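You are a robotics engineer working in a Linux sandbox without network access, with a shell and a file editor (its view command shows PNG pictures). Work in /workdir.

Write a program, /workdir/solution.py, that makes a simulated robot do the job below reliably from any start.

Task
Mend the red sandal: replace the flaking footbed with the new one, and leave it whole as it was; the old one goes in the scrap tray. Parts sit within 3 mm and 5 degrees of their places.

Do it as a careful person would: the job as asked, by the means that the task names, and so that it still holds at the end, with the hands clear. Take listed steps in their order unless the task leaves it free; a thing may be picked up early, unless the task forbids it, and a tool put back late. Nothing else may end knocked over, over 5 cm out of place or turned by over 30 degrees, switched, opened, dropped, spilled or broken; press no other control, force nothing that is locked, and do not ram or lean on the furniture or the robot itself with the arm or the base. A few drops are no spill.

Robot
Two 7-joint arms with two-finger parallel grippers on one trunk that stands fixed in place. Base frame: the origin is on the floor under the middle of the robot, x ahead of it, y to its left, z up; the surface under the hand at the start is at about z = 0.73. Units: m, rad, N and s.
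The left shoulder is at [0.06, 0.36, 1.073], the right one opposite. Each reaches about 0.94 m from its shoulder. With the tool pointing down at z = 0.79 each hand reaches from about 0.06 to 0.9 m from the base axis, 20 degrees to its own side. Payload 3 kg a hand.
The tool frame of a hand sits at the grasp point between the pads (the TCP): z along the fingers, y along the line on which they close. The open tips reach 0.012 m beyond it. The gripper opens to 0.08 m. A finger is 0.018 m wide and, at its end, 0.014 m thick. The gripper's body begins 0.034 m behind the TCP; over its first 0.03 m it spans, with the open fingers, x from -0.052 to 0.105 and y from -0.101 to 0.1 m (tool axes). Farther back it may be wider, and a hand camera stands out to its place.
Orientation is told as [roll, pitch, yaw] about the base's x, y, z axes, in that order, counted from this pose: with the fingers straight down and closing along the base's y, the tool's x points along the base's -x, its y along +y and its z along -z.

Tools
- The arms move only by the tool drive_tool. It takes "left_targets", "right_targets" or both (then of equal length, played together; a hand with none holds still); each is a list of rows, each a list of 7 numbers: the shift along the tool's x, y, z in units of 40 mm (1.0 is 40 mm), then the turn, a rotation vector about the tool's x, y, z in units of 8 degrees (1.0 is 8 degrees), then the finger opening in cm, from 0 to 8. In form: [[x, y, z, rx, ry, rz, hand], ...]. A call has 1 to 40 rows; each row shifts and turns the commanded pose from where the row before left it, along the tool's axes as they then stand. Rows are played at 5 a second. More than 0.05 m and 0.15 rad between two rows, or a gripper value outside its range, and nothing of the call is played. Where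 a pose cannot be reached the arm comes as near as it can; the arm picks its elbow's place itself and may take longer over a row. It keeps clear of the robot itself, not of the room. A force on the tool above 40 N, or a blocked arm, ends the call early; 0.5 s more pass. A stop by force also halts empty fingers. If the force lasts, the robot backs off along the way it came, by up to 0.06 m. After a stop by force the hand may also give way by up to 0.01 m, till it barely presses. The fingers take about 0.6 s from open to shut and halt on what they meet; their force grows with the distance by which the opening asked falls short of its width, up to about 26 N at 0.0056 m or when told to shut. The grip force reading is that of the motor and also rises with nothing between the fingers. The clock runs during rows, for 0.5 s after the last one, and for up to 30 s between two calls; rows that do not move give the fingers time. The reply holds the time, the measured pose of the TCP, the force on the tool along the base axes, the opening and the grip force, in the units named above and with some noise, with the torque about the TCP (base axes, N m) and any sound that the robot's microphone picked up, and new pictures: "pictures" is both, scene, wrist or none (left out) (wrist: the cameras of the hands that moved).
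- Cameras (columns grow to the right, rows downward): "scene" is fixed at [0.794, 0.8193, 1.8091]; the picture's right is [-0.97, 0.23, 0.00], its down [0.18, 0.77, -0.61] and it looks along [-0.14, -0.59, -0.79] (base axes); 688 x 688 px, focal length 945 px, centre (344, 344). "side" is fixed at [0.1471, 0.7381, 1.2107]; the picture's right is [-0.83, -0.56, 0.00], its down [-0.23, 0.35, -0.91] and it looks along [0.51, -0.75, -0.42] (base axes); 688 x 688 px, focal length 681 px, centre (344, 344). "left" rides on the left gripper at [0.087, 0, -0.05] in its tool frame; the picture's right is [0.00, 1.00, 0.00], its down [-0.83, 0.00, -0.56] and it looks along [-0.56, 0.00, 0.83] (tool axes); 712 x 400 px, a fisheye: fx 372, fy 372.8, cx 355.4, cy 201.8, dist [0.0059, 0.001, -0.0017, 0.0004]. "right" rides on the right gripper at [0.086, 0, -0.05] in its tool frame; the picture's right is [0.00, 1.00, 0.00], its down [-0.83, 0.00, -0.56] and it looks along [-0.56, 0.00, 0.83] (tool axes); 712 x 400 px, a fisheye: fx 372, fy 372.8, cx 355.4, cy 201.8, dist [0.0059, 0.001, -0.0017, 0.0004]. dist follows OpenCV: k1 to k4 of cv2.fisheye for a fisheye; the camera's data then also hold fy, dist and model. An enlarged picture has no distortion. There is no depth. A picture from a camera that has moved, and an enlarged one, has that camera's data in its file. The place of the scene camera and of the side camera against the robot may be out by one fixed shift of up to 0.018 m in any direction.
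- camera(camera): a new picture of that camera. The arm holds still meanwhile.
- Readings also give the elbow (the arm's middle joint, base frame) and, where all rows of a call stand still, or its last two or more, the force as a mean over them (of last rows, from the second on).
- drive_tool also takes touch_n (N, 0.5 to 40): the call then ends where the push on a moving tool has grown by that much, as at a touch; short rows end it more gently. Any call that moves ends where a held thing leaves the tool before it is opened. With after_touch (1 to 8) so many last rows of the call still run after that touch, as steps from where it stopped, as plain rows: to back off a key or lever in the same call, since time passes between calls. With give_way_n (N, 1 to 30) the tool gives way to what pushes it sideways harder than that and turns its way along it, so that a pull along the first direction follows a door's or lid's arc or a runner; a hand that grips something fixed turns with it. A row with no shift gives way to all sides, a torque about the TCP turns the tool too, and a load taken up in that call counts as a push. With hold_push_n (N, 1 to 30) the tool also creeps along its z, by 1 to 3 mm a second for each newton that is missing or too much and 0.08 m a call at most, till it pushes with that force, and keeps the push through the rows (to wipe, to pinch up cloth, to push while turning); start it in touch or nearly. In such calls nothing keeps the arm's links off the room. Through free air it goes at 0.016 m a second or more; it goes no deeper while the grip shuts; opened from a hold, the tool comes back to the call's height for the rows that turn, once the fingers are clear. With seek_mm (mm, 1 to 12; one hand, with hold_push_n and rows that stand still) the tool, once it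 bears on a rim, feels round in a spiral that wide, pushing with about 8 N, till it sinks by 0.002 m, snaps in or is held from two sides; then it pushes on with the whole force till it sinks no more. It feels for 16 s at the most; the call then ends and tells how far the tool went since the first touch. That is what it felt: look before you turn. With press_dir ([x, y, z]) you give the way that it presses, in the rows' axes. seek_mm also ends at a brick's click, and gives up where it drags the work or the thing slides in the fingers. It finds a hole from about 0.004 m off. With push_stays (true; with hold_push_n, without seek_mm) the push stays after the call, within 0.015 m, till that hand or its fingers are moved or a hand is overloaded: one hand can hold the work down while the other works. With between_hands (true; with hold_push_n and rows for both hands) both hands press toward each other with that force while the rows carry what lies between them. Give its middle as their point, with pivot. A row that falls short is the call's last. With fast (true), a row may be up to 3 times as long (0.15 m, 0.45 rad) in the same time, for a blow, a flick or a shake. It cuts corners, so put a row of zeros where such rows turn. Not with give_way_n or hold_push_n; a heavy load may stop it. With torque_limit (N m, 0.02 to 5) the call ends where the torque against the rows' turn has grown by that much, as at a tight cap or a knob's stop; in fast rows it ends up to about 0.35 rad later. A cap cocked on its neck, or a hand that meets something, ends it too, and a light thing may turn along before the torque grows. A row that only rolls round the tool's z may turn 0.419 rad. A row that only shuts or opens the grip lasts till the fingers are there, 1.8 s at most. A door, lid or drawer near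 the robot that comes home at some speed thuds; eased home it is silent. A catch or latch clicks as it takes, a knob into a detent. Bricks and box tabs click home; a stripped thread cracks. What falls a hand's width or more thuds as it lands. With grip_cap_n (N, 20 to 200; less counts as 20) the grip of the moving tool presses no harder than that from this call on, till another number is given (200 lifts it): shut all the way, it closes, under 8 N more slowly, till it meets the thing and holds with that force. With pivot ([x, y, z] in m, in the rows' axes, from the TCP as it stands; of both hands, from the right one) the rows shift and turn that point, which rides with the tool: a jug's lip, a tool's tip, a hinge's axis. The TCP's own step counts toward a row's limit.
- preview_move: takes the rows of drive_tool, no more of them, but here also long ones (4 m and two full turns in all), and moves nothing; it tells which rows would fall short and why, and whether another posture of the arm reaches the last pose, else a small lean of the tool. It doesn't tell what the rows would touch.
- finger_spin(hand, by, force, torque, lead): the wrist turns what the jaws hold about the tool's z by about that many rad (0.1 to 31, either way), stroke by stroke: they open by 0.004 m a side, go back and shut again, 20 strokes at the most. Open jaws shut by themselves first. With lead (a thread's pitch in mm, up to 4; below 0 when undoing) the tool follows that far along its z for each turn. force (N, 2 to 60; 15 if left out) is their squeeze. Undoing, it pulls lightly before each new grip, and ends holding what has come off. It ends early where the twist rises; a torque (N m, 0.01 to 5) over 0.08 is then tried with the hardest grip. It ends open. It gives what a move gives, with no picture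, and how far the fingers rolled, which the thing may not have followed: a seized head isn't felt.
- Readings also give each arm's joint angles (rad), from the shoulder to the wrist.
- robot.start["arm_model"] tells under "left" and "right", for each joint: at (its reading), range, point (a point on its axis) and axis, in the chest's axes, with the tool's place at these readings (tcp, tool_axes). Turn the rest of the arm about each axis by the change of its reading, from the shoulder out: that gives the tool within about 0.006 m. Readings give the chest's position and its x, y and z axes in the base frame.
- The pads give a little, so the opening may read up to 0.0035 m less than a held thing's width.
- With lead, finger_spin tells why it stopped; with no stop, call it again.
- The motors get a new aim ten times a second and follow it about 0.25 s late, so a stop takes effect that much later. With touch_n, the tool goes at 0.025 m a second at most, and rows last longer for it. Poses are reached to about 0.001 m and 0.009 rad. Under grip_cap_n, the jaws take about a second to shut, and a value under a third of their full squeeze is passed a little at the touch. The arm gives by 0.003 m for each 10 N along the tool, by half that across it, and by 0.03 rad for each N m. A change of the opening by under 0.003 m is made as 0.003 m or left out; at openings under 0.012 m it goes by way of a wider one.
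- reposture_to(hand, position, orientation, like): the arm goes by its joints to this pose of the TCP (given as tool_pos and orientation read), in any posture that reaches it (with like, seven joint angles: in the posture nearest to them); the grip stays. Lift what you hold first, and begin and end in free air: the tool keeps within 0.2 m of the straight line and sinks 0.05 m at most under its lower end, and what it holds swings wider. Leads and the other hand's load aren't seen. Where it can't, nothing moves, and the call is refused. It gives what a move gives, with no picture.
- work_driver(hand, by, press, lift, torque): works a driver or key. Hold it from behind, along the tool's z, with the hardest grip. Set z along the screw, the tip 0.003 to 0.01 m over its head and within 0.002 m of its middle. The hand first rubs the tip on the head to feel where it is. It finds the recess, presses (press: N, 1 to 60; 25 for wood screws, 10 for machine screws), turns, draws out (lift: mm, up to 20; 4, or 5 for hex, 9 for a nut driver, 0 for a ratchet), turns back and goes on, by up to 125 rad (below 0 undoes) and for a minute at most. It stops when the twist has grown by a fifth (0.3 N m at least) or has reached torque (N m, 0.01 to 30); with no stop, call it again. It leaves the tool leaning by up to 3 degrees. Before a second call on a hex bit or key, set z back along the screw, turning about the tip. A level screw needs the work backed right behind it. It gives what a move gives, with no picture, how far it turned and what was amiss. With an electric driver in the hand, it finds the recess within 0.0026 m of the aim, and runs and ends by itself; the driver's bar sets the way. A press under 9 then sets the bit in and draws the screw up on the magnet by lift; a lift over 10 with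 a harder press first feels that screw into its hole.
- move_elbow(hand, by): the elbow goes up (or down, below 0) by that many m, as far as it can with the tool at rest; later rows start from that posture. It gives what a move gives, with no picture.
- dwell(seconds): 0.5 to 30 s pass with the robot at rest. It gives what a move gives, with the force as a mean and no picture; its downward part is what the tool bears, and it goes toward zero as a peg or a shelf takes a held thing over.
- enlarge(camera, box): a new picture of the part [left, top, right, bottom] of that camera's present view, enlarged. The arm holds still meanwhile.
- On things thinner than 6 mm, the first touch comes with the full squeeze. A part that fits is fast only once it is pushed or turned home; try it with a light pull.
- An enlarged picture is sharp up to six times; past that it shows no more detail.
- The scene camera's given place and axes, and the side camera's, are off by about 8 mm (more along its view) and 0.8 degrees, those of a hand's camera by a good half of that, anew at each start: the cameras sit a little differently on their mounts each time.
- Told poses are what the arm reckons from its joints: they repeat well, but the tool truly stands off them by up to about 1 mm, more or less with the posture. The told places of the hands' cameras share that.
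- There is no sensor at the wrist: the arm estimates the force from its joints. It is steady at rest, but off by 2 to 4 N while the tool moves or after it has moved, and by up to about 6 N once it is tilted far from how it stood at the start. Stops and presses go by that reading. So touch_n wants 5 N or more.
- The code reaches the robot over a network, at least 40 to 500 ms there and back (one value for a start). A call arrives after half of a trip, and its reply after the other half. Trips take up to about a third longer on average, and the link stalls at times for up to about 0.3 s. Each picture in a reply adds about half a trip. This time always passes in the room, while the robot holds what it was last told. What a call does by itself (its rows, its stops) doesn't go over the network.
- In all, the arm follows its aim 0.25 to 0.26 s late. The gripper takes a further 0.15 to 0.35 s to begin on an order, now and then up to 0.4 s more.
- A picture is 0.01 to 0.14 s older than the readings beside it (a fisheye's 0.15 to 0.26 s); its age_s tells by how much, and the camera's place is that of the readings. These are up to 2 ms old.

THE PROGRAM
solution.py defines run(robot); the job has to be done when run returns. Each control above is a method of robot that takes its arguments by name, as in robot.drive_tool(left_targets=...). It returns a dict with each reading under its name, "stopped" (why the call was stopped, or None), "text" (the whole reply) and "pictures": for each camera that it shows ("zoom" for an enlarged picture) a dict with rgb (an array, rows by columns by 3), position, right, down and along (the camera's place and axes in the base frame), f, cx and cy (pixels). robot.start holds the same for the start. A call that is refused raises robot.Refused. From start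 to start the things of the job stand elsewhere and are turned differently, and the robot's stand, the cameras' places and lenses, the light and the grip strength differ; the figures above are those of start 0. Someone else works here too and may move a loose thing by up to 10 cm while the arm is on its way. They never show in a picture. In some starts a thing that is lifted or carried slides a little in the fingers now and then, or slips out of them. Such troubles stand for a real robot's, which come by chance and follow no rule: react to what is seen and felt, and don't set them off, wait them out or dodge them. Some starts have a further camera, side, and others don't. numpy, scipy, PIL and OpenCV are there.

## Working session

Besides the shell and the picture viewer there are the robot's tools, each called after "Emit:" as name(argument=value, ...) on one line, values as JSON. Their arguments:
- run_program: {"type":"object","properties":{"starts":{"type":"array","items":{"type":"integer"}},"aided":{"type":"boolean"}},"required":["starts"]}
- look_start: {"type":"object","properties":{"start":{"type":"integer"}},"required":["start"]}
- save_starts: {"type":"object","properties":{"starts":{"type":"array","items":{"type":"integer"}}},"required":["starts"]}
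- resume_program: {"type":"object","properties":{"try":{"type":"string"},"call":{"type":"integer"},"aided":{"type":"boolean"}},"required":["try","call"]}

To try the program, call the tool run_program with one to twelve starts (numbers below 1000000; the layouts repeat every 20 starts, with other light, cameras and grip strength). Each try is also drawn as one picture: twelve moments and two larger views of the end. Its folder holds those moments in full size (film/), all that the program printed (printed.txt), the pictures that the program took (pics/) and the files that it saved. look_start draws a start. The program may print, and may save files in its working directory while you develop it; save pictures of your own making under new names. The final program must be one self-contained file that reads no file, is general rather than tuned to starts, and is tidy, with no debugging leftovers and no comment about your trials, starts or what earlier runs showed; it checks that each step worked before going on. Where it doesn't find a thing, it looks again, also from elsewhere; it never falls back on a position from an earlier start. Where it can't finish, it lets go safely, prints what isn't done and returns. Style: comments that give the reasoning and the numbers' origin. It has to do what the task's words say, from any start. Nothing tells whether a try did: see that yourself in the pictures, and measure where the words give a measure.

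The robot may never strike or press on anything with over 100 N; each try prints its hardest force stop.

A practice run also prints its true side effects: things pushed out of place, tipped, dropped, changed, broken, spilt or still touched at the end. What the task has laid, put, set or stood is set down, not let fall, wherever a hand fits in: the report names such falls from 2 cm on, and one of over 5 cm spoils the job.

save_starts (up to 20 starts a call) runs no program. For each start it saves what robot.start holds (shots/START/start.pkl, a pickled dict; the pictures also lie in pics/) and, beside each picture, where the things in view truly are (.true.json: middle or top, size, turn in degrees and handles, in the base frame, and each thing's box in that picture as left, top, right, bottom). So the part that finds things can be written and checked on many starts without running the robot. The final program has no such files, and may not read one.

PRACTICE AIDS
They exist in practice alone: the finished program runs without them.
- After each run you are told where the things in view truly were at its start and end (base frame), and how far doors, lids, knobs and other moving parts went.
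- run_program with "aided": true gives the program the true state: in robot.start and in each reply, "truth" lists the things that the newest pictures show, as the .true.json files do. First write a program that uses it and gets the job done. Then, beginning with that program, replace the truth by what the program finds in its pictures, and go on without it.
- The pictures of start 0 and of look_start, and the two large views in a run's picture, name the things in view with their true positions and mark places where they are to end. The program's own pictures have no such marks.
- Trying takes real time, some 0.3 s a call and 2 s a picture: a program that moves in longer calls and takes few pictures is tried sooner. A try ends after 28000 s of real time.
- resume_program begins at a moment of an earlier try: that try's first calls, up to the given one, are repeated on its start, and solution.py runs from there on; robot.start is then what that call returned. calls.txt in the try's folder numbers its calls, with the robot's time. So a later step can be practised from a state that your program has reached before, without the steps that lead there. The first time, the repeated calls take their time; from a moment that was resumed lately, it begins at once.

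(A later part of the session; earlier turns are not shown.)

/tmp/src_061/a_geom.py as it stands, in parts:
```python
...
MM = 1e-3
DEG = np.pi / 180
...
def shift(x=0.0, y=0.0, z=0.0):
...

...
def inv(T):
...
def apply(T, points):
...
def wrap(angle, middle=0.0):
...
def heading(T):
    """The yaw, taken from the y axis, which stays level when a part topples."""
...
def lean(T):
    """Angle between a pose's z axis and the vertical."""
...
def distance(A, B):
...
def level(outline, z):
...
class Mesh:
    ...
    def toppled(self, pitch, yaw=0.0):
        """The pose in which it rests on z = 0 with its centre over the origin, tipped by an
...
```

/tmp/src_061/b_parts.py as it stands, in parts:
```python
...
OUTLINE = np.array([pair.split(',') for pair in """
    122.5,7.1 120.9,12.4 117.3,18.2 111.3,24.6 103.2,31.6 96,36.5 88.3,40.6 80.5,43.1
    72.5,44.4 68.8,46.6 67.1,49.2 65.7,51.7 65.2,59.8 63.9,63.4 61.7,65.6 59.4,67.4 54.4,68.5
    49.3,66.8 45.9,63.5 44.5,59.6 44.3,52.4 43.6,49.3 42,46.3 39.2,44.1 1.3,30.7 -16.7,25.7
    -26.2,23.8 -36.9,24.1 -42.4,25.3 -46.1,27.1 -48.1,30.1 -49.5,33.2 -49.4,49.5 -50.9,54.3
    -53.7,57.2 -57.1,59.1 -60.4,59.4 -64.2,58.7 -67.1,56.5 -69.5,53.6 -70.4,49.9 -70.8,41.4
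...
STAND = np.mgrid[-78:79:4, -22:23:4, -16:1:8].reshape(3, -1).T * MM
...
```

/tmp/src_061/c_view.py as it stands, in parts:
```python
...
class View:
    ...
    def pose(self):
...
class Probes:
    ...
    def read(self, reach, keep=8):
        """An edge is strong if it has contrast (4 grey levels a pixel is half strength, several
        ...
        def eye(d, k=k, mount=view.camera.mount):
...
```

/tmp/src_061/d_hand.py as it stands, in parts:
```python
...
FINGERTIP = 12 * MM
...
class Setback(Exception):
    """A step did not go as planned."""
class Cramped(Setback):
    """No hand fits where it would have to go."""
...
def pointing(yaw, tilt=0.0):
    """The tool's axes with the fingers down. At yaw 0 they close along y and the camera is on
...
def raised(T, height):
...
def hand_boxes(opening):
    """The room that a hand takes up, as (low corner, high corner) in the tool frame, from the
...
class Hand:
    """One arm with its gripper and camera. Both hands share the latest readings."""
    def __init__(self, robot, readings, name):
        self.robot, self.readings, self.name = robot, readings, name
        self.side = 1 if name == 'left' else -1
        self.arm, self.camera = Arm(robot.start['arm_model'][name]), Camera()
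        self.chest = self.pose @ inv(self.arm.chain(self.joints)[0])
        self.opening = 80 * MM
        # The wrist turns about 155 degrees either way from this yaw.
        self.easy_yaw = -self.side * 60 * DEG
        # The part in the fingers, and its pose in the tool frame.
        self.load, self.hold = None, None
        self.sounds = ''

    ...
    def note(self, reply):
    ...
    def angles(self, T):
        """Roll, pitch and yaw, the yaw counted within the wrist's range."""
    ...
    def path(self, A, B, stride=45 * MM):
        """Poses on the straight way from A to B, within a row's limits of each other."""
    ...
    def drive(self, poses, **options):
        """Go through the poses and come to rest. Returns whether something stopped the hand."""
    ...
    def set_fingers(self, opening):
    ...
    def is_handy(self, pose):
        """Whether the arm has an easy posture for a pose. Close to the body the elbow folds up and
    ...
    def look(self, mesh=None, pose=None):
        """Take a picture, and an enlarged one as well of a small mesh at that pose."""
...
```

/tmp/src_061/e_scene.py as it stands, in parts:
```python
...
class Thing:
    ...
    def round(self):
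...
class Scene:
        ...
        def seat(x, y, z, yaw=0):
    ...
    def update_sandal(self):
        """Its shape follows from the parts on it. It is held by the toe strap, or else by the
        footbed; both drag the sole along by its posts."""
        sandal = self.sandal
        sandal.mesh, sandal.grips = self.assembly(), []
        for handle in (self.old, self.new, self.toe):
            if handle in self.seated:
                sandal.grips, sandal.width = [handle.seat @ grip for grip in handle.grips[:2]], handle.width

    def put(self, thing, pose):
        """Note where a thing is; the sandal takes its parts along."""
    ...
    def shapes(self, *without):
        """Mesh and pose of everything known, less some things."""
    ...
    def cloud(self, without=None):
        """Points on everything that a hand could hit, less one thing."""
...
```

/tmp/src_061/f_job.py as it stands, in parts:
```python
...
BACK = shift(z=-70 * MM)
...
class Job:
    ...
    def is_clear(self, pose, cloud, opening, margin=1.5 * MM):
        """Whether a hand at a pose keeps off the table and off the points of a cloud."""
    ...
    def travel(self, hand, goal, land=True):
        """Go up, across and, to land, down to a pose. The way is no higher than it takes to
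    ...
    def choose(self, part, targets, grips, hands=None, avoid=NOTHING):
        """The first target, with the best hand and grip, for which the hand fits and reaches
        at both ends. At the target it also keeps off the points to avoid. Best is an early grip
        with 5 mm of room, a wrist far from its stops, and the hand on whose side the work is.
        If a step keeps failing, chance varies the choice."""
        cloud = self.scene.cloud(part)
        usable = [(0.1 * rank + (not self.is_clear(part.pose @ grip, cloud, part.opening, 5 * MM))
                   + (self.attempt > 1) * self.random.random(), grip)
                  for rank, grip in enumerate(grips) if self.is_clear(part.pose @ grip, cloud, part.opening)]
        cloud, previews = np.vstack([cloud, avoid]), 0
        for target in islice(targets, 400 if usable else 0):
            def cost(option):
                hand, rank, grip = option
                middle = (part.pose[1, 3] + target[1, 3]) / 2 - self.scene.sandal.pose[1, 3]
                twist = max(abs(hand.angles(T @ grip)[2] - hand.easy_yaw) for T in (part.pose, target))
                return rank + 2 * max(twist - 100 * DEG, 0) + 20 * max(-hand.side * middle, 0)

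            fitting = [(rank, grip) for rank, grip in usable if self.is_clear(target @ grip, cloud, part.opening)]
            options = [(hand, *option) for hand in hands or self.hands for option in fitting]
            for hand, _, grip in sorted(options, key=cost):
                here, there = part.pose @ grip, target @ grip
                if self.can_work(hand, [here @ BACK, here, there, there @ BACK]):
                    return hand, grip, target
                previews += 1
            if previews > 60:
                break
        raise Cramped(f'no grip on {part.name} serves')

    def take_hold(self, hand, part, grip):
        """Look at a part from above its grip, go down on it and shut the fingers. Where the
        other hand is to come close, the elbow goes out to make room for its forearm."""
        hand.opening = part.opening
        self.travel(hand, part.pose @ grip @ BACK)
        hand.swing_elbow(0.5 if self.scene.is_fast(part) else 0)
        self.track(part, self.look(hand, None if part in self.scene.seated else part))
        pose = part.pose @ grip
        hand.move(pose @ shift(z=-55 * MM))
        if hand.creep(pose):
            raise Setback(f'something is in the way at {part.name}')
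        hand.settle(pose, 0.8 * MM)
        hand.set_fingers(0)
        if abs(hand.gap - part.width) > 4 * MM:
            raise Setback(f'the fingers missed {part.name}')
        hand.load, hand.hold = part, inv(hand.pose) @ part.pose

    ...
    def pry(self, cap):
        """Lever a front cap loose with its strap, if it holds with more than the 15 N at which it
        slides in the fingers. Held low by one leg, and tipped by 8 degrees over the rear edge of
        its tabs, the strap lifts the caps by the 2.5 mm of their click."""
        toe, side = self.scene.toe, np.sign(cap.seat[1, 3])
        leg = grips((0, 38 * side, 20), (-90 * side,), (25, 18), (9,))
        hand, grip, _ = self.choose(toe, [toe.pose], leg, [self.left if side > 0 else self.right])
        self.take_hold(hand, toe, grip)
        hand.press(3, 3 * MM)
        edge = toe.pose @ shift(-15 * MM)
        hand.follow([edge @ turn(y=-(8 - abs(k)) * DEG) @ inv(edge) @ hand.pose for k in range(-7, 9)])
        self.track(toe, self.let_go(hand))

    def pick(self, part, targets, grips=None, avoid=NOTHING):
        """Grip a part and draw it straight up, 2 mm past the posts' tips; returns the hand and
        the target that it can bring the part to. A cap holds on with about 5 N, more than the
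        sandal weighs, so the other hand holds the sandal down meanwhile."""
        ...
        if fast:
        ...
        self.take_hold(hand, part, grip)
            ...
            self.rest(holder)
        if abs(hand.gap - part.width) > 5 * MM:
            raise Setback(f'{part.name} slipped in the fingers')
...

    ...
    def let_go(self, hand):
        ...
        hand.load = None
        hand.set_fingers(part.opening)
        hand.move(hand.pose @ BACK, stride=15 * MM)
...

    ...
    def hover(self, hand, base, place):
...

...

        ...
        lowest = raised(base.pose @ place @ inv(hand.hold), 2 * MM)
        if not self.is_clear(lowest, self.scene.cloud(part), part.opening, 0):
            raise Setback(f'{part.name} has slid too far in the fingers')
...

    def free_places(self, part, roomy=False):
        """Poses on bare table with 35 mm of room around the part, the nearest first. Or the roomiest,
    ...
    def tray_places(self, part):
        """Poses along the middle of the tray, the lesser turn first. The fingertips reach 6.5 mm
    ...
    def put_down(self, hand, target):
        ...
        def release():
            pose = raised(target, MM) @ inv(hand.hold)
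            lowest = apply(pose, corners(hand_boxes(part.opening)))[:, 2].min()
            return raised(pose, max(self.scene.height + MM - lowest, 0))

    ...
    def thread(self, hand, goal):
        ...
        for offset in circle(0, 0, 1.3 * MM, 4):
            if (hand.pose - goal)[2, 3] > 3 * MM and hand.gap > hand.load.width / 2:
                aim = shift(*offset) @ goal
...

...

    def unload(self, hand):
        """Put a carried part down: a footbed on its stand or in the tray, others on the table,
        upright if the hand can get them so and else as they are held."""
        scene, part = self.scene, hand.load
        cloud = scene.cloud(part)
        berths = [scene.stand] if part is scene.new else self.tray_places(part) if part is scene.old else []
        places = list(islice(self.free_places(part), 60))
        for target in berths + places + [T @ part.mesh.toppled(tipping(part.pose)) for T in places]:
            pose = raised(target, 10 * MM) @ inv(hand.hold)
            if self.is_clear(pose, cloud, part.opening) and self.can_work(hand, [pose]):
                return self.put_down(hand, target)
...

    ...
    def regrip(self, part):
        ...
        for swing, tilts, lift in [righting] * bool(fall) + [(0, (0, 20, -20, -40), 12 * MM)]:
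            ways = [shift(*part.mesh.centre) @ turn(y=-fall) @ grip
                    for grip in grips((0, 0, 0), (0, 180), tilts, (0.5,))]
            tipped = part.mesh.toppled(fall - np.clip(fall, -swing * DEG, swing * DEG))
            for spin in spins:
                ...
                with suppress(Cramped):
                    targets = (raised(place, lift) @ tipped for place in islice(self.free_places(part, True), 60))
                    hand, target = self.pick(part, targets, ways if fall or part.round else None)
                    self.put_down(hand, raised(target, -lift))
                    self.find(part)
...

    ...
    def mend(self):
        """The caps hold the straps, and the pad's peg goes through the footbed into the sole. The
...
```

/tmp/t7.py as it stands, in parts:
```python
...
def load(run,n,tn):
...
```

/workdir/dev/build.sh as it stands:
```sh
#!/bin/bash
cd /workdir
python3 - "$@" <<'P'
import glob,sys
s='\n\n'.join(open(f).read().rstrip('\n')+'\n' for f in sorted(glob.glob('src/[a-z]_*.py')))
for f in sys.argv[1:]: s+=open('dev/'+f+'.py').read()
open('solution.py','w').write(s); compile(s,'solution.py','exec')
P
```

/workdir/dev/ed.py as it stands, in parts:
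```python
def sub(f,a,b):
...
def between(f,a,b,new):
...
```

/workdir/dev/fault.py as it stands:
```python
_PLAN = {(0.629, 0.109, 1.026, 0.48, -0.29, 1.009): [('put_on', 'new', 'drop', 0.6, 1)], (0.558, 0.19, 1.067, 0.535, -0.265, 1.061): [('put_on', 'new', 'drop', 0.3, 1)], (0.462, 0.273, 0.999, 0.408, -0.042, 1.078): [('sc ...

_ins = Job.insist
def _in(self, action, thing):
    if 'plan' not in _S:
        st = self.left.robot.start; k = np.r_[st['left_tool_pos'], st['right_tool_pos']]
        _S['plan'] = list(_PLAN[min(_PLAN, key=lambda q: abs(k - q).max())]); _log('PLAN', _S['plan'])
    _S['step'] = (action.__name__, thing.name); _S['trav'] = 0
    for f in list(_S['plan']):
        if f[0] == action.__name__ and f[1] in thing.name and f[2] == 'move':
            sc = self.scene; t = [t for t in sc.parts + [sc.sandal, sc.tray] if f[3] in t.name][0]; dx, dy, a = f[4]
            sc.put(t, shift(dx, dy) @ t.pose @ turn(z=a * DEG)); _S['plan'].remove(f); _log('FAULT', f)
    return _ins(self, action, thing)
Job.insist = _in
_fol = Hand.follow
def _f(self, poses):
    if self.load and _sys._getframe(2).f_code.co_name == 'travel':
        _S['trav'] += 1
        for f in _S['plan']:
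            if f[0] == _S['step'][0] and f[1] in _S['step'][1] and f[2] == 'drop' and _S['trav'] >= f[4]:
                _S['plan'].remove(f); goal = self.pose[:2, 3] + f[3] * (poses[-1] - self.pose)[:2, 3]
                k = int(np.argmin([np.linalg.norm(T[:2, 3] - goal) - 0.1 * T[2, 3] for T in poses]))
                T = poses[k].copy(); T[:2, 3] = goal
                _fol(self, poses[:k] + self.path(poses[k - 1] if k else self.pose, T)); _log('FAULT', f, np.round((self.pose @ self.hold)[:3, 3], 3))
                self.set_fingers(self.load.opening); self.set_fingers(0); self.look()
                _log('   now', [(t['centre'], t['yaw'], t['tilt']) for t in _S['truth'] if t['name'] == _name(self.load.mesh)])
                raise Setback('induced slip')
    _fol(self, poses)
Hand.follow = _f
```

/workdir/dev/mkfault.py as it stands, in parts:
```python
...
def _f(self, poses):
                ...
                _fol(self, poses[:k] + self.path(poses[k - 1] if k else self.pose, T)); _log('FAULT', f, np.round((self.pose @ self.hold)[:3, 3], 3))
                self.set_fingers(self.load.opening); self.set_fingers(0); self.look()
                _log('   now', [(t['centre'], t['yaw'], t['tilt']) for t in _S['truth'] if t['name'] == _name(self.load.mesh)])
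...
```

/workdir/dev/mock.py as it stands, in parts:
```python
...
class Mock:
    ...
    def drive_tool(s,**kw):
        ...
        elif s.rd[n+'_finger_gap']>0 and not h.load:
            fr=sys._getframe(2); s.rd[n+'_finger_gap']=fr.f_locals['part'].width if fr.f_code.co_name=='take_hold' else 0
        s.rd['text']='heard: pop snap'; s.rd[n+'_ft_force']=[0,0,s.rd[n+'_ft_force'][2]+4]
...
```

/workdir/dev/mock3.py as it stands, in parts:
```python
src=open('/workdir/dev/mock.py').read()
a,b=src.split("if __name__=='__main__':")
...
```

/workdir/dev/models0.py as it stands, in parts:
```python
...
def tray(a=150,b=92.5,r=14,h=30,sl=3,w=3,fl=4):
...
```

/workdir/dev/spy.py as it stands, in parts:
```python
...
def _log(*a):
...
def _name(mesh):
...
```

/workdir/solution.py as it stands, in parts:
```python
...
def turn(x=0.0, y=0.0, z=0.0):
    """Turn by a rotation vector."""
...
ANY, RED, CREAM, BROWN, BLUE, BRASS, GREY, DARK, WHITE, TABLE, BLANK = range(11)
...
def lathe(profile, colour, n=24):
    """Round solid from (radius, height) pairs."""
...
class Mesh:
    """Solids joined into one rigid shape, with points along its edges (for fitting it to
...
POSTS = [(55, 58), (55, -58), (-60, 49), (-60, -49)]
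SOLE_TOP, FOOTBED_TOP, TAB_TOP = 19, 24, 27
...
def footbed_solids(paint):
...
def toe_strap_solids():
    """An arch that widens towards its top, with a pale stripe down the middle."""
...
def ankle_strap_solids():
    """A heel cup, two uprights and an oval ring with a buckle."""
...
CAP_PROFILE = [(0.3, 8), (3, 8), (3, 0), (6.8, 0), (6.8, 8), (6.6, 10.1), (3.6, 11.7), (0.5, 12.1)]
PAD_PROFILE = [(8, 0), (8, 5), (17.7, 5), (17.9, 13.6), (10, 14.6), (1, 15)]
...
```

```bash
cd /workdir && cat > /tmp/e.py <<'EOF'
exec(open('dev/ed.py').read())
E,F='e_scene.py','f_job.py'
between(E,'def grips(contact','    @property\n    def centre','''class Grip:
    """A tool pose in a part's frame, and the part's width between the pads there."""

    def __init__(self, pose, width):
        self.pose, self.width = pose, width
        # 8 mm of room beside each pad cover the errors of sight and of the arm many times.
        self.opening = min(width + 16 * MM, 80 * MM)

    def moved(self, T):
        return Grip(T @ self.pose, self.width)


def grips(contact, width, yaws, tilts, depths):
    """Grips, best first. The pads bear on the contact, where the part has that width, and the
    fingertips reach beyond it by one of the depths (mm and degrees)."""
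    return [Grip(shift(*np.array(contact) * MM) @ pointing(yaw * DEG, tilt * DEG) @ shift(z=depth * MM - FINGERTIP),
                 width * MM) for tilt in tilts for depth in depths for yaw in yaws]


class Thing:
    """A shape and its pose. A part has also a seat on the sole, grips, the angles about its y axis
    at which it may lie if it topples, and spare grips that serve only to get it out of a tight spot."""

    def __init__(self, name, mesh, symmetry=1, seat=None, grips=(), falls=(), spares=()):
        self.name, self.mesh, self.symmetry = name, mesh, symmetry
        self.seat, self.grips, self.spares = seat, grips, list(spares)
        self.rests = [np.eye(4)] + [mesh.toppled(fall * DEG) for fall in falls]
        self.pose, self.lost = None, False

''')
print(open('src/e_scene.py').read()[:4200])
EOF
cat dev/ed.py; python3 /tmp/e.py
```

```text
def sub(f,a,b):
    s=open('/workdir/src/'+f).read(); assert s.count(a)==1,(f,a,s.count(a)); open('/workdir/src/'+f,'w').write(s.replace(a,b))
def between(f,a,b,new):
    s=open('/workdir/src/'+f).read(); assert s.count(a)==1,(f,a,s.count(a)); i=s.index(a); j=s.index(b,i+1); open('/workdir/src/'+f,'w').write(s[:i]+new+s[j:])
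# ---------------------------------------------------------------------------------------------
# What is where
# ---------------------------------------------------------------------------------------------

class Grip:
    """A tool pose in a part's frame, and the part's width between the pads there."""

    def __init__(self, pose, width):
        self.pose, self.width = pose, width
        # 8 mm of room beside each pad cover the errors of sight and of the arm many times.
        self.opening = min(width + 16 * MM, 80 * MM)

    def moved(self, T):
        return Grip(T @ self.pose, self.width)


def grips(contact, width, yaws, tilts, depths):
    """Grips, best first. The pads bear on the contact, where the part has that width, and the
    fingertips reach beyond it by one of the depths (mm and degrees)."""
    return [Grip(shift(*np.array(contact) * MM) @ pointing(yaw * DEG, tilt * DEG) @ shift(z=depth * MM - FINGERTIP),
                 width * MM) for tilt in tilts for depth in depths for yaw in yaws]


class Thing:
    """A shape and its pose. A part has also a seat on the sole, grips, the angles about its y axis
    at which it may lie if it topples, and spare grips that serve only to get it out of a tight spot."""

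    def __init__(self, name, mesh, symmetry=1, seat=None, grips=(), falls=(), spares=()):
        self.name, self.mesh, self.symmetry = name, mesh, symmetry
        self.seat, self.grips, self.spares = seat, grips, list(spares)
        self.rests = [np.eye(4)] + [mesh.toppled(fall * DEG) for fall in falls]
        self.pose, self.lost = None, False

    @property
    def centre(self):
        return apply(self.pose, self.mesh.centre)

    @property
    def round(self):
        return self.symmetry > 2


class Scene:
    """The things of the job, which of them sit on the sole, and what else is on the table."""

    def __init__(self):
        def seat(x, y, z, yaw=0):
            return shift(x * MM, y * MM, z * MM) @ turn(z=yaw * DEG)

        all_round = sorted(range(-150, 181, 30), key=abs)
        # Sole and stand are cut away under a footbed's waist, so the fingers can reach below it
        # there. The shallow grips are for a footbed that has fallen.
        waist = grips((-22, -3.5, 2.5), (0, 180), (0,), (9, 4, 1.5, 0.5))
        self.old, self.new = (Thing(name, Mesh(footbed_solids(paint), 2), 1, seat(0, 0, SOLE_TOP), waist, 61)
                              for name, paint in (('the old footbed', BROWN), ('the new footbed', CREAM)))
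        self.pad = Thing('the heel pad', Mesh([lathe(PAD_PROFILE, BLUE, n=32)], 1.5, creases=True), 12,
                         seat(-90, 0, SOLE_TOP), grips((0, 0, 9), all_round, (0, 20), (2.5,)), 34, (90, 180))
        self.toe = Thing('the toe strap', Mesh(toe_strap_solids(), 1.5), 2,
                         seat(55, 0, FOOTBED_TOP), grips((0, 0, 39), (90, -90), (0, 20, -20), (10,)), 36.5)
        self.ankle = Thing('the ankle strap', Mesh(ankle_strap_solids(), 1.5), 1,
                           seat(-78, 0, FOOTBED_TOP), grips((-4, 0, 58), (0, 180), (0, 20, -20), (6,)), 64.5, (80, -90))
        # A cap's first grip leans outwards, since the straps stand 10 to 15 mm from it.
        cap = Mesh([lathe(CAP_PROFILE, [[BLANK]] + [[BRASS]] * 6)], 1, creases=True)
        self.caps = [Thing(f'the {"left" if y > 0 else "right"} {"front" if x > 0 else "rear"} cap', cap, 12,
                           seat(x, y, TAB_TOP, -90 * np.sign(y)), grips((0, 0, 6), all_round, (18, 0), (1.5,)),
                           13, (90, 130, 180))
                     for x, y in POSTS]
        self.sandal = Thing('the sandal', None)
        self.tray = Thing('the scrap tray', Mesh(tray_solids(), 4), 2)
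        self.parts = [self.old, self.new, self.pad, self.toe, self.ankle] + self.caps
        self.seated = [part for part in self.parts if part is not self.new]
        self._assemblies = {}
        self.update_sandal()
        self.height = TABLE_HEIGHT
        # The new footbed's first pose, where its stand stays.
        self.stand = None
        self.taken, self.fixtures = np.zeros((0, 2)), np.zeros((0, 3))

    def assembly(self, *without):
        """The sole with the parts tha
```

```bash
cd /workdir && cat > /tmp/e.py <<'EOF'
exec(open('dev/ed.py').read())
E,F='e_scene.py','f_job.py'
between(E,'        waist = grips(','        self.sandal = Thing(','''        waist = grips((-22, -3.5, 2.5), 61, (0, 180), (0,), (9, 4, 1.5, 0.5))
        # Where it has fallen between other things, the heel or one of the four lugs may be free.
        ends = grips((-89, 0, 2.5), 68.5, (0, 180), (0,), (4, 1.5, 0.5))
        for x, y in POSTS:
            ends += grips((x, y + 2 * np.sign(y), 2.5), 21, (90, -90), (0,), (4, 1.5, 0.5))
        self.old, self.new = (Thing(name, Mesh(footbed_solids(paint), 2), 1, seat(0, 0, SOLE_TOP), waist, spares=ends)
                              for name, paint in (('the old footbed', BROWN), ('the new footbed', CREAM)))
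        self.pad = Thing('the heel pad', Mesh([lathe(PAD_PROFILE, BLUE, n=32)], 1.5, creases=True), 12,
                         seat(-90, 0, SOLE_TOP), grips((0, 0, 9), 34, all_round, (0, 20), (2.5,)), (90, 180))
        self.toe = Thing('the toe strap', Mesh(toe_strap_solids(), 1.5), 2,
                         seat(55, 0, FOOTBED_TOP), grips((0, 0, 39), 36.5, (90, -90), (0, 20, -20), (10,)))
        self.ankle = Thing('the ankle strap', Mesh(ankle_strap_solids(), 1.5), 1,
                           seat(-78, 0, FOOTBED_TOP), grips((-4, 0, 58), 64.5, (0, 180), (0, 20, -20), (6,)), (80, -90))
        # A cap's first grip leans outwards, since the straps stand 10 to 15 mm from it.
        cap = Mesh([lathe(CAP_PROFILE, [[BLANK]] + [[BRASS]] * 6)], 1, creases=True)
        self.caps = [Thing(f'the {"left" if y > 0 else "right"} {"front" if x > 0 else "rear"} cap', cap, 12,
                           seat(x, y, TAB_TOP, -90 * np.sign(y)), grips((0, 0, 6), 13, all_round, (18, 0), (1.5,)),
                           (90, 130, 180))
                     for x, y in POSTS]
''')
sub(E,'sandal.grips, sandal.width = [handle.seat @ grip for grip in handle.grips[:2]], handle.width','sandal.grips = [grip.moved(handle.seat) for grip in handle.grips[:2]]')
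sub('d_hand.py','''        # The part in the fingers, and its pose in the tool frame.
        self.load, self.hold = None, None
''','''        # The part in the fingers, the grip on it, and its pose in the tool frame.
        self.load, self.grip, self.hold = None, None, None
''')
sub(F,'''        usable = [(0.1 * rank + (not self.is_clear(part.pose @ grip, cloud, part.opening, 5 * MM))
                   + (self.attempt > 1) * self.random.random(), grip)
                  for rank, grip in enumerate(grips) if self.is_clear(part.pose @ grip, cloud, part.opening)]
''','''        usable = [(0.1 * rank + (not self.is_clear(part.pose @ grip.pose, cloud, grip.opening, 5 * MM))
                   + (self.attempt > 1) * self.random.random(), grip)
                  for rank, grip in enumerate(grips) if self.is_clear(part.pose @ grip.pose, cloud, grip.opening)]
''')
sub(F,'hand.angles(T @ grip)[2]','hand.angles(T @ grip.pose)[2]')
sub(F,'self.is_clear(target @ grip, cloud, part.opening)]','self.is_clear(target @ grip.pose, cloud, grip.opening)]')
sub(F,'here, there = part.pose @ grip, target @ grip','here, there = part.pose @ grip.pose, target @ grip.pose')
sub(F,'''        hand.opening = part.opening
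        self.travel(hand, part.pose @ grip @ BACK)''','''        hand.grip, hand.opening = grip, grip.opening
        self.travel(hand, part.pose @ grip.pose @ BACK)''')
sub(F,'        pose = part.pose @ grip\n','        pose = part.pose @ grip.pose\n')
sub(F,'abs(hand.gap - part.width) > 4 * MM','abs(hand.gap - grip.width) > 4 * MM')
sub(F,'grips((0, 38 * side, 20), (-90 * side,)','grips((0, 38 * side, 20), 36.5, (-90 * side,)')
sub(F,'abs(hand.gap - part.width) > 5 * MM','abs(hand.gap - grip.width) > 5 * MM')
sub(F,'hand.set_fingers(part.opening)','hand.set_fingers(hand.grip.opening)')
sub(F,'self.scene.cloud(part), part.opening, 0)','self.scene.cloud(part), hand.grip.opening, 0)')
sub(F,'hand_boxes(part.opening)','hand_boxes(hand.grip.opening)')
sub(F,'hand.load.width / 2','hand.grip.width / 2')
sub(F,'self.is_clear(pose, cloud, part.opening) and','self.is_clear(pose, cloud, hand.grip.opening) and')
sub(F,'''    def unload(self, hand):
        """Put a carried part down: a footbed on its stand or in the tray, others on the table,
        upright if the hand can get them so and else as they are held."""
''','''    def berths(self, part):
        """Where a footbed is better off than on the table: on its stand or in the tray."""
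        scene = self.scene
        return [scene.stand] if part is scene.new else self.tray_places(part) if part is scene.old else []

    def unload(self, hand):
        """Put a carried part down, upright if the hand can get it so and else as it is held."""
''')
sub(F,'''        berths = [scene.stand] if part is scene.new else self.tray_places(part) if part is scene.old else []
''','')
sub(F,'for target in berths + places +','for target in self.berths(part) + places +')
sub(F,'''            ways = [shift(*part.mesh.centre) @ turn(y=-fall) @ grip
                    for grip in grips((0, 0, 0), (0, 180), tilts, (0.5,))]
''','''            ways = [grip.moved(shift(*part.mesh.centre) @ turn(y=-fall))
                    for grip in grips((0, 0, 0), part.grips[0].width / MM, (0, 180), tilts, (0.5,))]
''')
sub(F,'''                    targets = (raised(place, lift) @ tipped for place in islice(self.free_places(part, True), 60))
                    hand, target = self.pick(part, targets, ways if fall or part.round else None)
''','''                    places = self.berths(part) + list(islice(self.free_places(part, True), 60))
                    hand, target = self.pick(part, [raised(place, lift) @ tipped for place in places],
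                                             ways if fall or part.round else part.grips + part.spares)
''')
s=open('dev/mock.py').read().replace("fr.f_locals['part'].width","fr.f_locals['grip'].width"); open('dev/mock.py','w').write(s)
s=open('dev/mkfault.py').read().replace("self.load.opening","self.grip.opening"); open('dev/mkfault.py','w').write(s)
EOF
python3 /tmp/e.py && dev/build.sh && awk 'length>120' solution.py; python3 dev/mock.py 3 | cut -c1-100; cat dev/lib.py | head -20; cat dev/L.py | head -30
```

```text
Done.
3 249 drives 35s tray y -0.25 [(np.float64(-0.37), [0.57, -0.34, 1.01]), (np.float64(-0.364), [0.57,
import sys,pickle,glob,json,time
from PIL import Image
for _f in sorted(glob.glob('/workdir/src/[a-e]_*.py')): exec(compile(open(_f).read(),_f,'exec'))
NOC=np.zeros((0,3,3))
_s=open('/workdir/dev/models0.py').read(); exec(_s[_s.index('def draw('):_s.index('def fitpose')])
def things(s):
    tr={}
    for f in glob.glob(f'/workdir/shots/{s}/pics/*.true.json'):
        for t in json.load(open(f))['things']:
            if 'centre' in t: tr[t['name']]=t
    return tr
def whole():
    return Mesh(sole_solids()+[moved(s,z=19) for s in footbed_solids(BROWN)]+[moved(lathe(PAD_PROFILE,BLUE,n=32),-90,0,19)]+[moved(s,55,0,24) for s in toe_strap_solids()]+[moved(s,-78,0,24) for s in ankle_strap_solids()]+[moved(lathe(CAP_PROFILE,BRASS,n=20),x,y,27) for x,y in POSTS],2.5)
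def survey(s):
    cams={'left':Camera(),'right':Camera()}
    vs=[View(c,cams[n],T[:3,3],g) for n,c,T,g in pickle.load(open(f'/workdir/runs/010_start{s}/survey.pkl','rb'))]
    for c in cams.values(): c.learn_tint([v for v in vs if v.camera is c])
    return vs
# shared offline helpers
_n=__name__; __name__='lib'
exec(open('/workdir/dev/show.py').read())
exec(compile(open('/workdir/src/f_job.py').read(),'f_job','exec'))
import re
def bearings(run):
    log=open(f'/workdir/runs/{run}/spy.txt').read()
    a=int(re.search(r'fit (\d+) track scrap tray',log).group(1)); g=loadfit(run,a); n=loadfit(run,a+1)
    sc=Scene(); sc.tray.pose=g['T']; sc.new.pose=n['T']; sc.put(sc.sandal,g['others'][-1][1]); sc.height=sc.sandal.pose[2,3]; sc.stand=sc.new.pose; return sc,g['views']
def drawmap(sc,s=0.3):
    im=np.zeros((int(1100*s),int(1700*s),3),np.uint8)
    def px(p): return (int((850-p[1]*1000)*s),int((1200-p[0]*1000)*s))
    for p in sc.taken: cv2.circle(im,px(p),1,(80,80,80),-1)
    for p in sc.fixtures[np.argsort(sc.fixtures[:,2])]: cv2.circle(im,px(p),2,(255,int((p[2]-0.73)*900),0),-1)
    for p in sc.cloud()[len(sc.fixtures):][::3]: cv2.circle(im,px(p),1,(0,200,255),-1)
    return im
def grid(ims,n=3):
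    while len(ims)%n: ims.append(ims[0]*0)
    Image.fromarray(np.vstack([np.hstack(ims[i:i+n]) for i in range(0,len(ims),n)])).save('/tmp/m.png')
__name__=_n
```

```bash
cd /workdir && nproc && cat > dev/drops.py <<'EOF'
# where would a dropped footbed lie, and is there a grip on it?
import sys; _a=sys.argv; sys.argv=_a[:1]; __name__='x'
exec(open('/workdir/dev/mock.py').read())
from scipy.optimize import linprog
K=int(_a[1]); r=Mock(K); job=Job(r); sc=job.scene; rng=np.random.default_rng(K); out=[]
def rest(part,T):
    T=shift(*T[:2,3],sc.height)@turn(z=heading(T)); pts=apply(inv(T),np.vstack([apply(p,m.cloud) for m,p in sc.shapes(part)]+[apply(sc.stand,STAND)]))
    c=OUTLINE.astype(np.float32); pts=pts[(abs(pts[:,0])<.125)&(abs(pts[:,1])<.07)]
    pts=pts[[cv2.pointPolygonTest(c,(p[0]*1e3,p[1]*1e3),False)>0 for p in pts]] if len(pts) else pts
    pts=np.vstack([pts,level(OUTLINE*MM,0)]); s=linprog([1,0.008,0],A_ub=-np.c_[np.ones(len(pts)),pts[:,:2]],b_ub=-pts[:,2],bounds=[(None,None)]*3).x
    return T@shift(z=s[0]+0.0005)@turn(x=np.arctan(s[2]),y=-np.arctan(s[1]))
_tr=Job.travel; busy=False
def tr(self,hand,goal,land=True):
    global busy
    part=hand.load
    if part in (sc.old,sc.new) and not busy and distance(hand.pose,goal)>0.05:
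        busy=True; A,B=hand.pose@hand.hold,goal@hand.hold; keep=part.pose; cw=self.can_work
        self.can_work=lambda h,ps: all(h.is_handy(T) for T in ps)
        for u in np.linspace(0.1,0.95,8):
            T=shift(*(A+u*(B-A))[:3,3]+rng.normal(size=3)*0.008)@turn(z=heading(A)+u*wrap(heading(B)-heading(A))+rng.normal()*0.08)
            part.pose=rest(part,T); res=[]
            tg=self.tray_places(part) if part is sc.old else [sc.sandal.pose@part.seat]
            for targets,gr in ((tg,part.grips),([raised(p,.012) for p in self.berths(part)+list(islice(self.free_places(part,True),60))],part.grips+part.spares)):
                try: h,g,t=self.choose(part,targets,gr); res.append(str(gr.index(g))+('' if any(t is x for x in targets[:2]) else 'f'))
                except Cramped: res.append('-')
            out.append('%s%.0f:%s/%s'%(part.name[4],lean(part.pose)/DEG,*res))
        part.pose=keep; self.can_work=cw; busy=False
    return _tr(self,hand,goal,land)
Job.travel=tr
job.mend(); print(K,*out)
EOF
for k in 0 1 2 3 4 5 6 7 8 9 10 11; do echo $k; done | OMP_NUM_THREADS=1 xargs -P 4 -I{} sh -c 'python3 dev/drops.py {} 2>&1 | tail -1'
```

```text
2
3 o11:4/4 o0:0/0 o20:0/0 o11:-/16 o19:-/8 o23:-/8 o14:6/10 o4:4/4 n0:6/8 n10:6/6 n8:-/10 n0:4/4 n0:4/4 n0:4/4 n7:2/2 n14:2/2 n23:0/0 n23:0/0 n24:2/2 n25:2/2 n15:4/4 n9:6/6 n0:0/0 n0:0/0
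2 o10:4/4 o10:4/4 o9:2/2 o14:0/0 o16:0/0 o18:4/12 o14:4/8 o0:6/6 n0:6/8 n10:6/6 n8:-/10 n0:4/4 n0:4/4 n0:4/4 n6:2/2 n9:2/2 n21:0/0 n20:0/0 n14:0/0 n14:0/0 n12:4/12 n9:6/6 n0:0/0 n0:0/0
0 o9:4/4 o11:4/4 o4:4/4 o15:0/0 o0:0/0 o0:0/0 o12:6/6 o0:6/6 n0:6/8 n10:4/10 n9:6/10 n7:4/4 n0:4/4 n5:2/2 n7:2/2 n16:0/0 n17:0/0 n15:0/0 n15:0/0 n22:4/4 n12:4/10 n12:4/4 n10:4/4 n0:0/0
1 o10:2/2 o21:2/2 o7:2/2 o0:4/4 o13:6/8 o19:0/0 o16:2/2 o2:4/4 n0:0/0 n13:2/2 n12:6/6 n4:0/0 n4:0/0 n8:0/0 n5:0/0 n16:2/2 n18:2/2 n24:0/0 n20:2/2 n12:2/10 n12:6/6 n10:6/6 n9:6/6 n0:0/0
5 o11:4/4 o18:0/0 o7:-/8 o0:4/4 o16:6/6 o22:0/0 o0:4/4 o4:2/2 n0:6/8 n10:2/10 n11:2/2 n8:4/4 n17:0/0 n17:0/0 n22:0/0 n20:0/0 n18:-/21 n20:-/21 n20:-/21 n12:6/6 n9:4/4 n10:6/6 n0:0/0 n0:0/0
4 o10:4/4 o21:2/2 o7:2/2 o0:4/4 o12:2/2 o20:0/0 o13:6/6 o0:6/6 n0:0/0 n11:4/4 n11:4/4 n8:6/10 n8:6/6 n6:2/2 n4:-/10 n9:2/2 n16:0/0 n23:0/0 n20:0/0 n25:6/6 n12:4/4 n12:4/4 n7:6/6 n0:0/0
6 o8:4/4 o10:4/4 o3:4/4 o12:0/0 o17:4/8 o0:4/4 o12:2/2 o4:4/4 n11:2/2 n9:6/10 n8:6/10 n6:4/4 n0:4/4 n5:2/2 n6:2/2 n7:0/0 n19:0/0 n12:0/0 n13:0/0 n25:6/6 n10:4/4 n12:4/4 n8:4/4 n8:4/4
7 o10:6/6 o18:2/2 o8:4/4 o5:4/4 o13:2/2 o19:0/0 o15:4/4 o0:4/4 n0:6/8 n0:0/8 n5:6/6 n5:4/8 n12:-/15 n5:6/6 n7:0/0 n10:0/0 n8:0/0 n8:6/6 n21:0/0 n24:0/0 n12:4/12 n8:6/6 n9:6/6 n1:0/0
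8 o10:4/4 o11:2/2 o4:0/0 o4:6/14 o2:0/0 o16:4/4 o13:4/4 o9:2/2 n1:6/8 n8:4/8 n7:4/4 n0:4/4 n0:4/4 n4:4/4 n4:4/4 n16:2/2 n18:2/2 n19:0/0 n19:0/0 n23:0/0 n12:6/6 n9:4/4 n0:0/0 n0:0/0
9 o9:4/4 o22:2/2 o7:2/2 o6:2/2 o13:4/8 o0:0/0 o16:2/2 o0:6/6 n0:6/8 n14:2/2 n12:4/4 n9:4/4 n9:2/2 n5:4/10 n6:0/0 n8:2/2 n18:2/2 n19:2/2 n23:4/4 n12:2/2 n10:6/6 n12:2/10 n9:4/4 n8:0/0
10 o9:4/4 o12:4/4 o4:4/8 o13:-/10 o0:0/0 o0:4/4 o12:2/2 o2:4/4 n13:2/2 n9:4/8 n7:4/4 n0:4/4 n0:4/4 n6:2/2 n7:4/10 n15:2/2 n22:0/0 n20:0/0 n20:-/10 n12:6/6 n12:4/4 n10:4/4 n8:6/6 n0:0/0
11 o9:4/4 o22:0/0 o7:2/2 o4:2/2 o15:0/0 o0:0/0 o13:4/4 o0:4/4 n0:6/8 n14:2/2 n10:-/10 n8:4/4 n0:4/4 n0:-/10 n6:2/2 n14:2/2 n19:2/2 n20:0/0 n20:0/0 n1:0/0 n24:0/0 n8:4/4 n9:4/4 n0:0/0
```

```bash
cd /workdir && ls shots | tr '\n' ' '; cat > dev/mkfault.py <<'EOF'
import pickle,sys
# plan: {start: [(verb, part, kind, arg, nth[, spare indices])]}
plan=eval(open(sys.argv[1]).read()); out={}
for s,fs in plan.items():
    st=pickle.load(open(f'/workdir/shots/{s}/start.pkl','rb')); out[tuple(round(v,3) for v in list(st['left_tool_pos'])+list(st['right_tool_pos']))]=fs
open('/workdir/dev/fault.py','w').write('\n_PLAN = %r\n'%out+'''
_ins = Job.insist
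def _in(self, action, thing):
    if 'plan' not in _S:
        st = self.left.robot.start; k = np.r_[st['left_tool_pos'], st['right_tool_pos']]
        _S['plan'] = list(_PLAN[min(_PLAN, key=lambda q: abs(k - q).max())]); _log('PLAN', _S['plan'])
    _S['step'] = (action.__name__, thing.name); _S['trav'] = 0
    for f in list(_S['plan']):
        if f[0] == action.__name__ and f[1] in thing.name and f[2] == 'move':
            sc = self.scene; t = [t for t in sc.parts + [sc.sandal, sc.tray] if f[3] in t.name][0]; dx, dy, a = f[4]
            sc.put(t, shift(dx, dy) @ t.pose @ turn(z=a * DEG)); _S['plan'].remove(f); _log('FAULT', f)
    return _ins(self, action, thing)
Job.insist = _in
_fol = Hand.follow
def _f(self, poses):
    if self.load and _sys._getframe(2).f_code.co_name == 'travel' and _sys._getframe(4).f_code.co_name not in ('regrip', 'unload') and _sys._getframe(5).f_code.co_name != 'unload':
        _S['trav'] += 1
        for f in _S['plan']:
            if f[0] == _S['step'][0] and f[1] in _S['step'][1] and f[2] in ('drop', 'fly') and _S['trav'] >= f[4]:
                _S['plan'].remove(f); goal = self.pose[:2, 3] + f[3] * (poses[-1] - self.pose)[:2, 3]
                k = int(np.argmin([np.linalg.norm(T[:2, 3] - goal) - 0.1 * T[2, 3] for T in poses]))
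                if f[2] == 'drop':
                    T = poses[k].copy(); T[:2, 3] = goal
                    _fol(self, poses[:k] + self.path(poses[k - 1] if k else self.pose, T)); _log('FAULT', f, np.round((self.pose @ self.hold)[:3, 3], 3))
                    self.set_fingers(self.grip.opening)
                else:
                    rows = self.rows([self.pose] * 3 + poses[:k + 2]); _log('FAULT', f, np.round((poses[k] @ self.hold)[:3, 3], 3))
                    for row in rows[k + 2:]: row[6] = self.grip.opening * 100
                    self.note(self.robot.drive_tool(**{self.name + '_targets': rows}))
                self.opening = self.grip.opening; self.drive([raised(self.pose, 0.03)]); self.set_fingers(0); self.look()
                _log('   now', [(t['centre'], t['yaw'], t['tilt']) for t in _S['truth'] if t['name'] == _name(self.load.mesh)])
                if len(f) > 5: _S['spares'] = f[5]; raise Cramped('induced slip')
                raise Setback('induced slip')
    _fol(self, poses)
Hand.follow = _f
_reg = Job.regrip
def _r(self, part):
    sp = _S.pop('spares', None)
    if sp is None: return _reg(self, part)
    ch = Job.choose
    def once(job, part, targets, grips, *a):
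        Job.choose = ch; r = ch(job, part, targets, [part.spares[i] for i in sp], *a); _log('  SPARE', part.spares.index(r[1])); return r
    Job.choose = once
    try: return _reg(self, part)
    finally: Job.choose = ch
Job.regrip = _r
''')
EOF
cat > /tmp/plan5 <<'EOF'
{333:[],
3:[('scrap','old','drop',0.55,1),('put_on','toe','fly',0.5,1),('put_on','ankle','fly',0.7,1)],
2:[('set_aside','pad','fly',0.4,1),('put_on','new','drop',0.35,1),('put_on','toe','fly',0.8,1)],
5:[('set_aside','ankle','fly',0.3,1),('put_on','new','drop',0.2,2),('put_on','toe','fly',0.65,1)],
0:[('scrap','old','fly',0.3,1,range(6,30)),('put_on','new','drop',0.55,1,range(6)),('put_on','ankle','fly',0.85,1)],
1:[('scrap','old','fly',0.45,1,range(6)),('put_on','new','drop',0.6,1,range(6,30)),('put_on','toe','fly',0.3,1)],
7:[('set_aside','toe','fly',0.2,1),('put_on','new','drop',0.6,1),('put_on','ankle','fly',0.4,1)],
10:[('set_aside','ankle','fly',0.5,1),('set_aside','toe','fly',0.4,1),('scrap','old','drop',0.45,1)],
}
EOF
```

```text
0 1 10 11 12 13 14 15 16 17 18 19 2 3 4 5 6 7 8 9 
```

Emit:
save_starts(starts=[333])

```text
shots/333: start.pkl, pics/000_scene.true.json, pics/000_right.true.json, pics/000_left.true.json, pics/000_side.true.json
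```

```bash
cd /workdir && python3 dev/mkfault.py /tmp/plan5 && dev/build.sh spy fault
```

```text
(no output)
```

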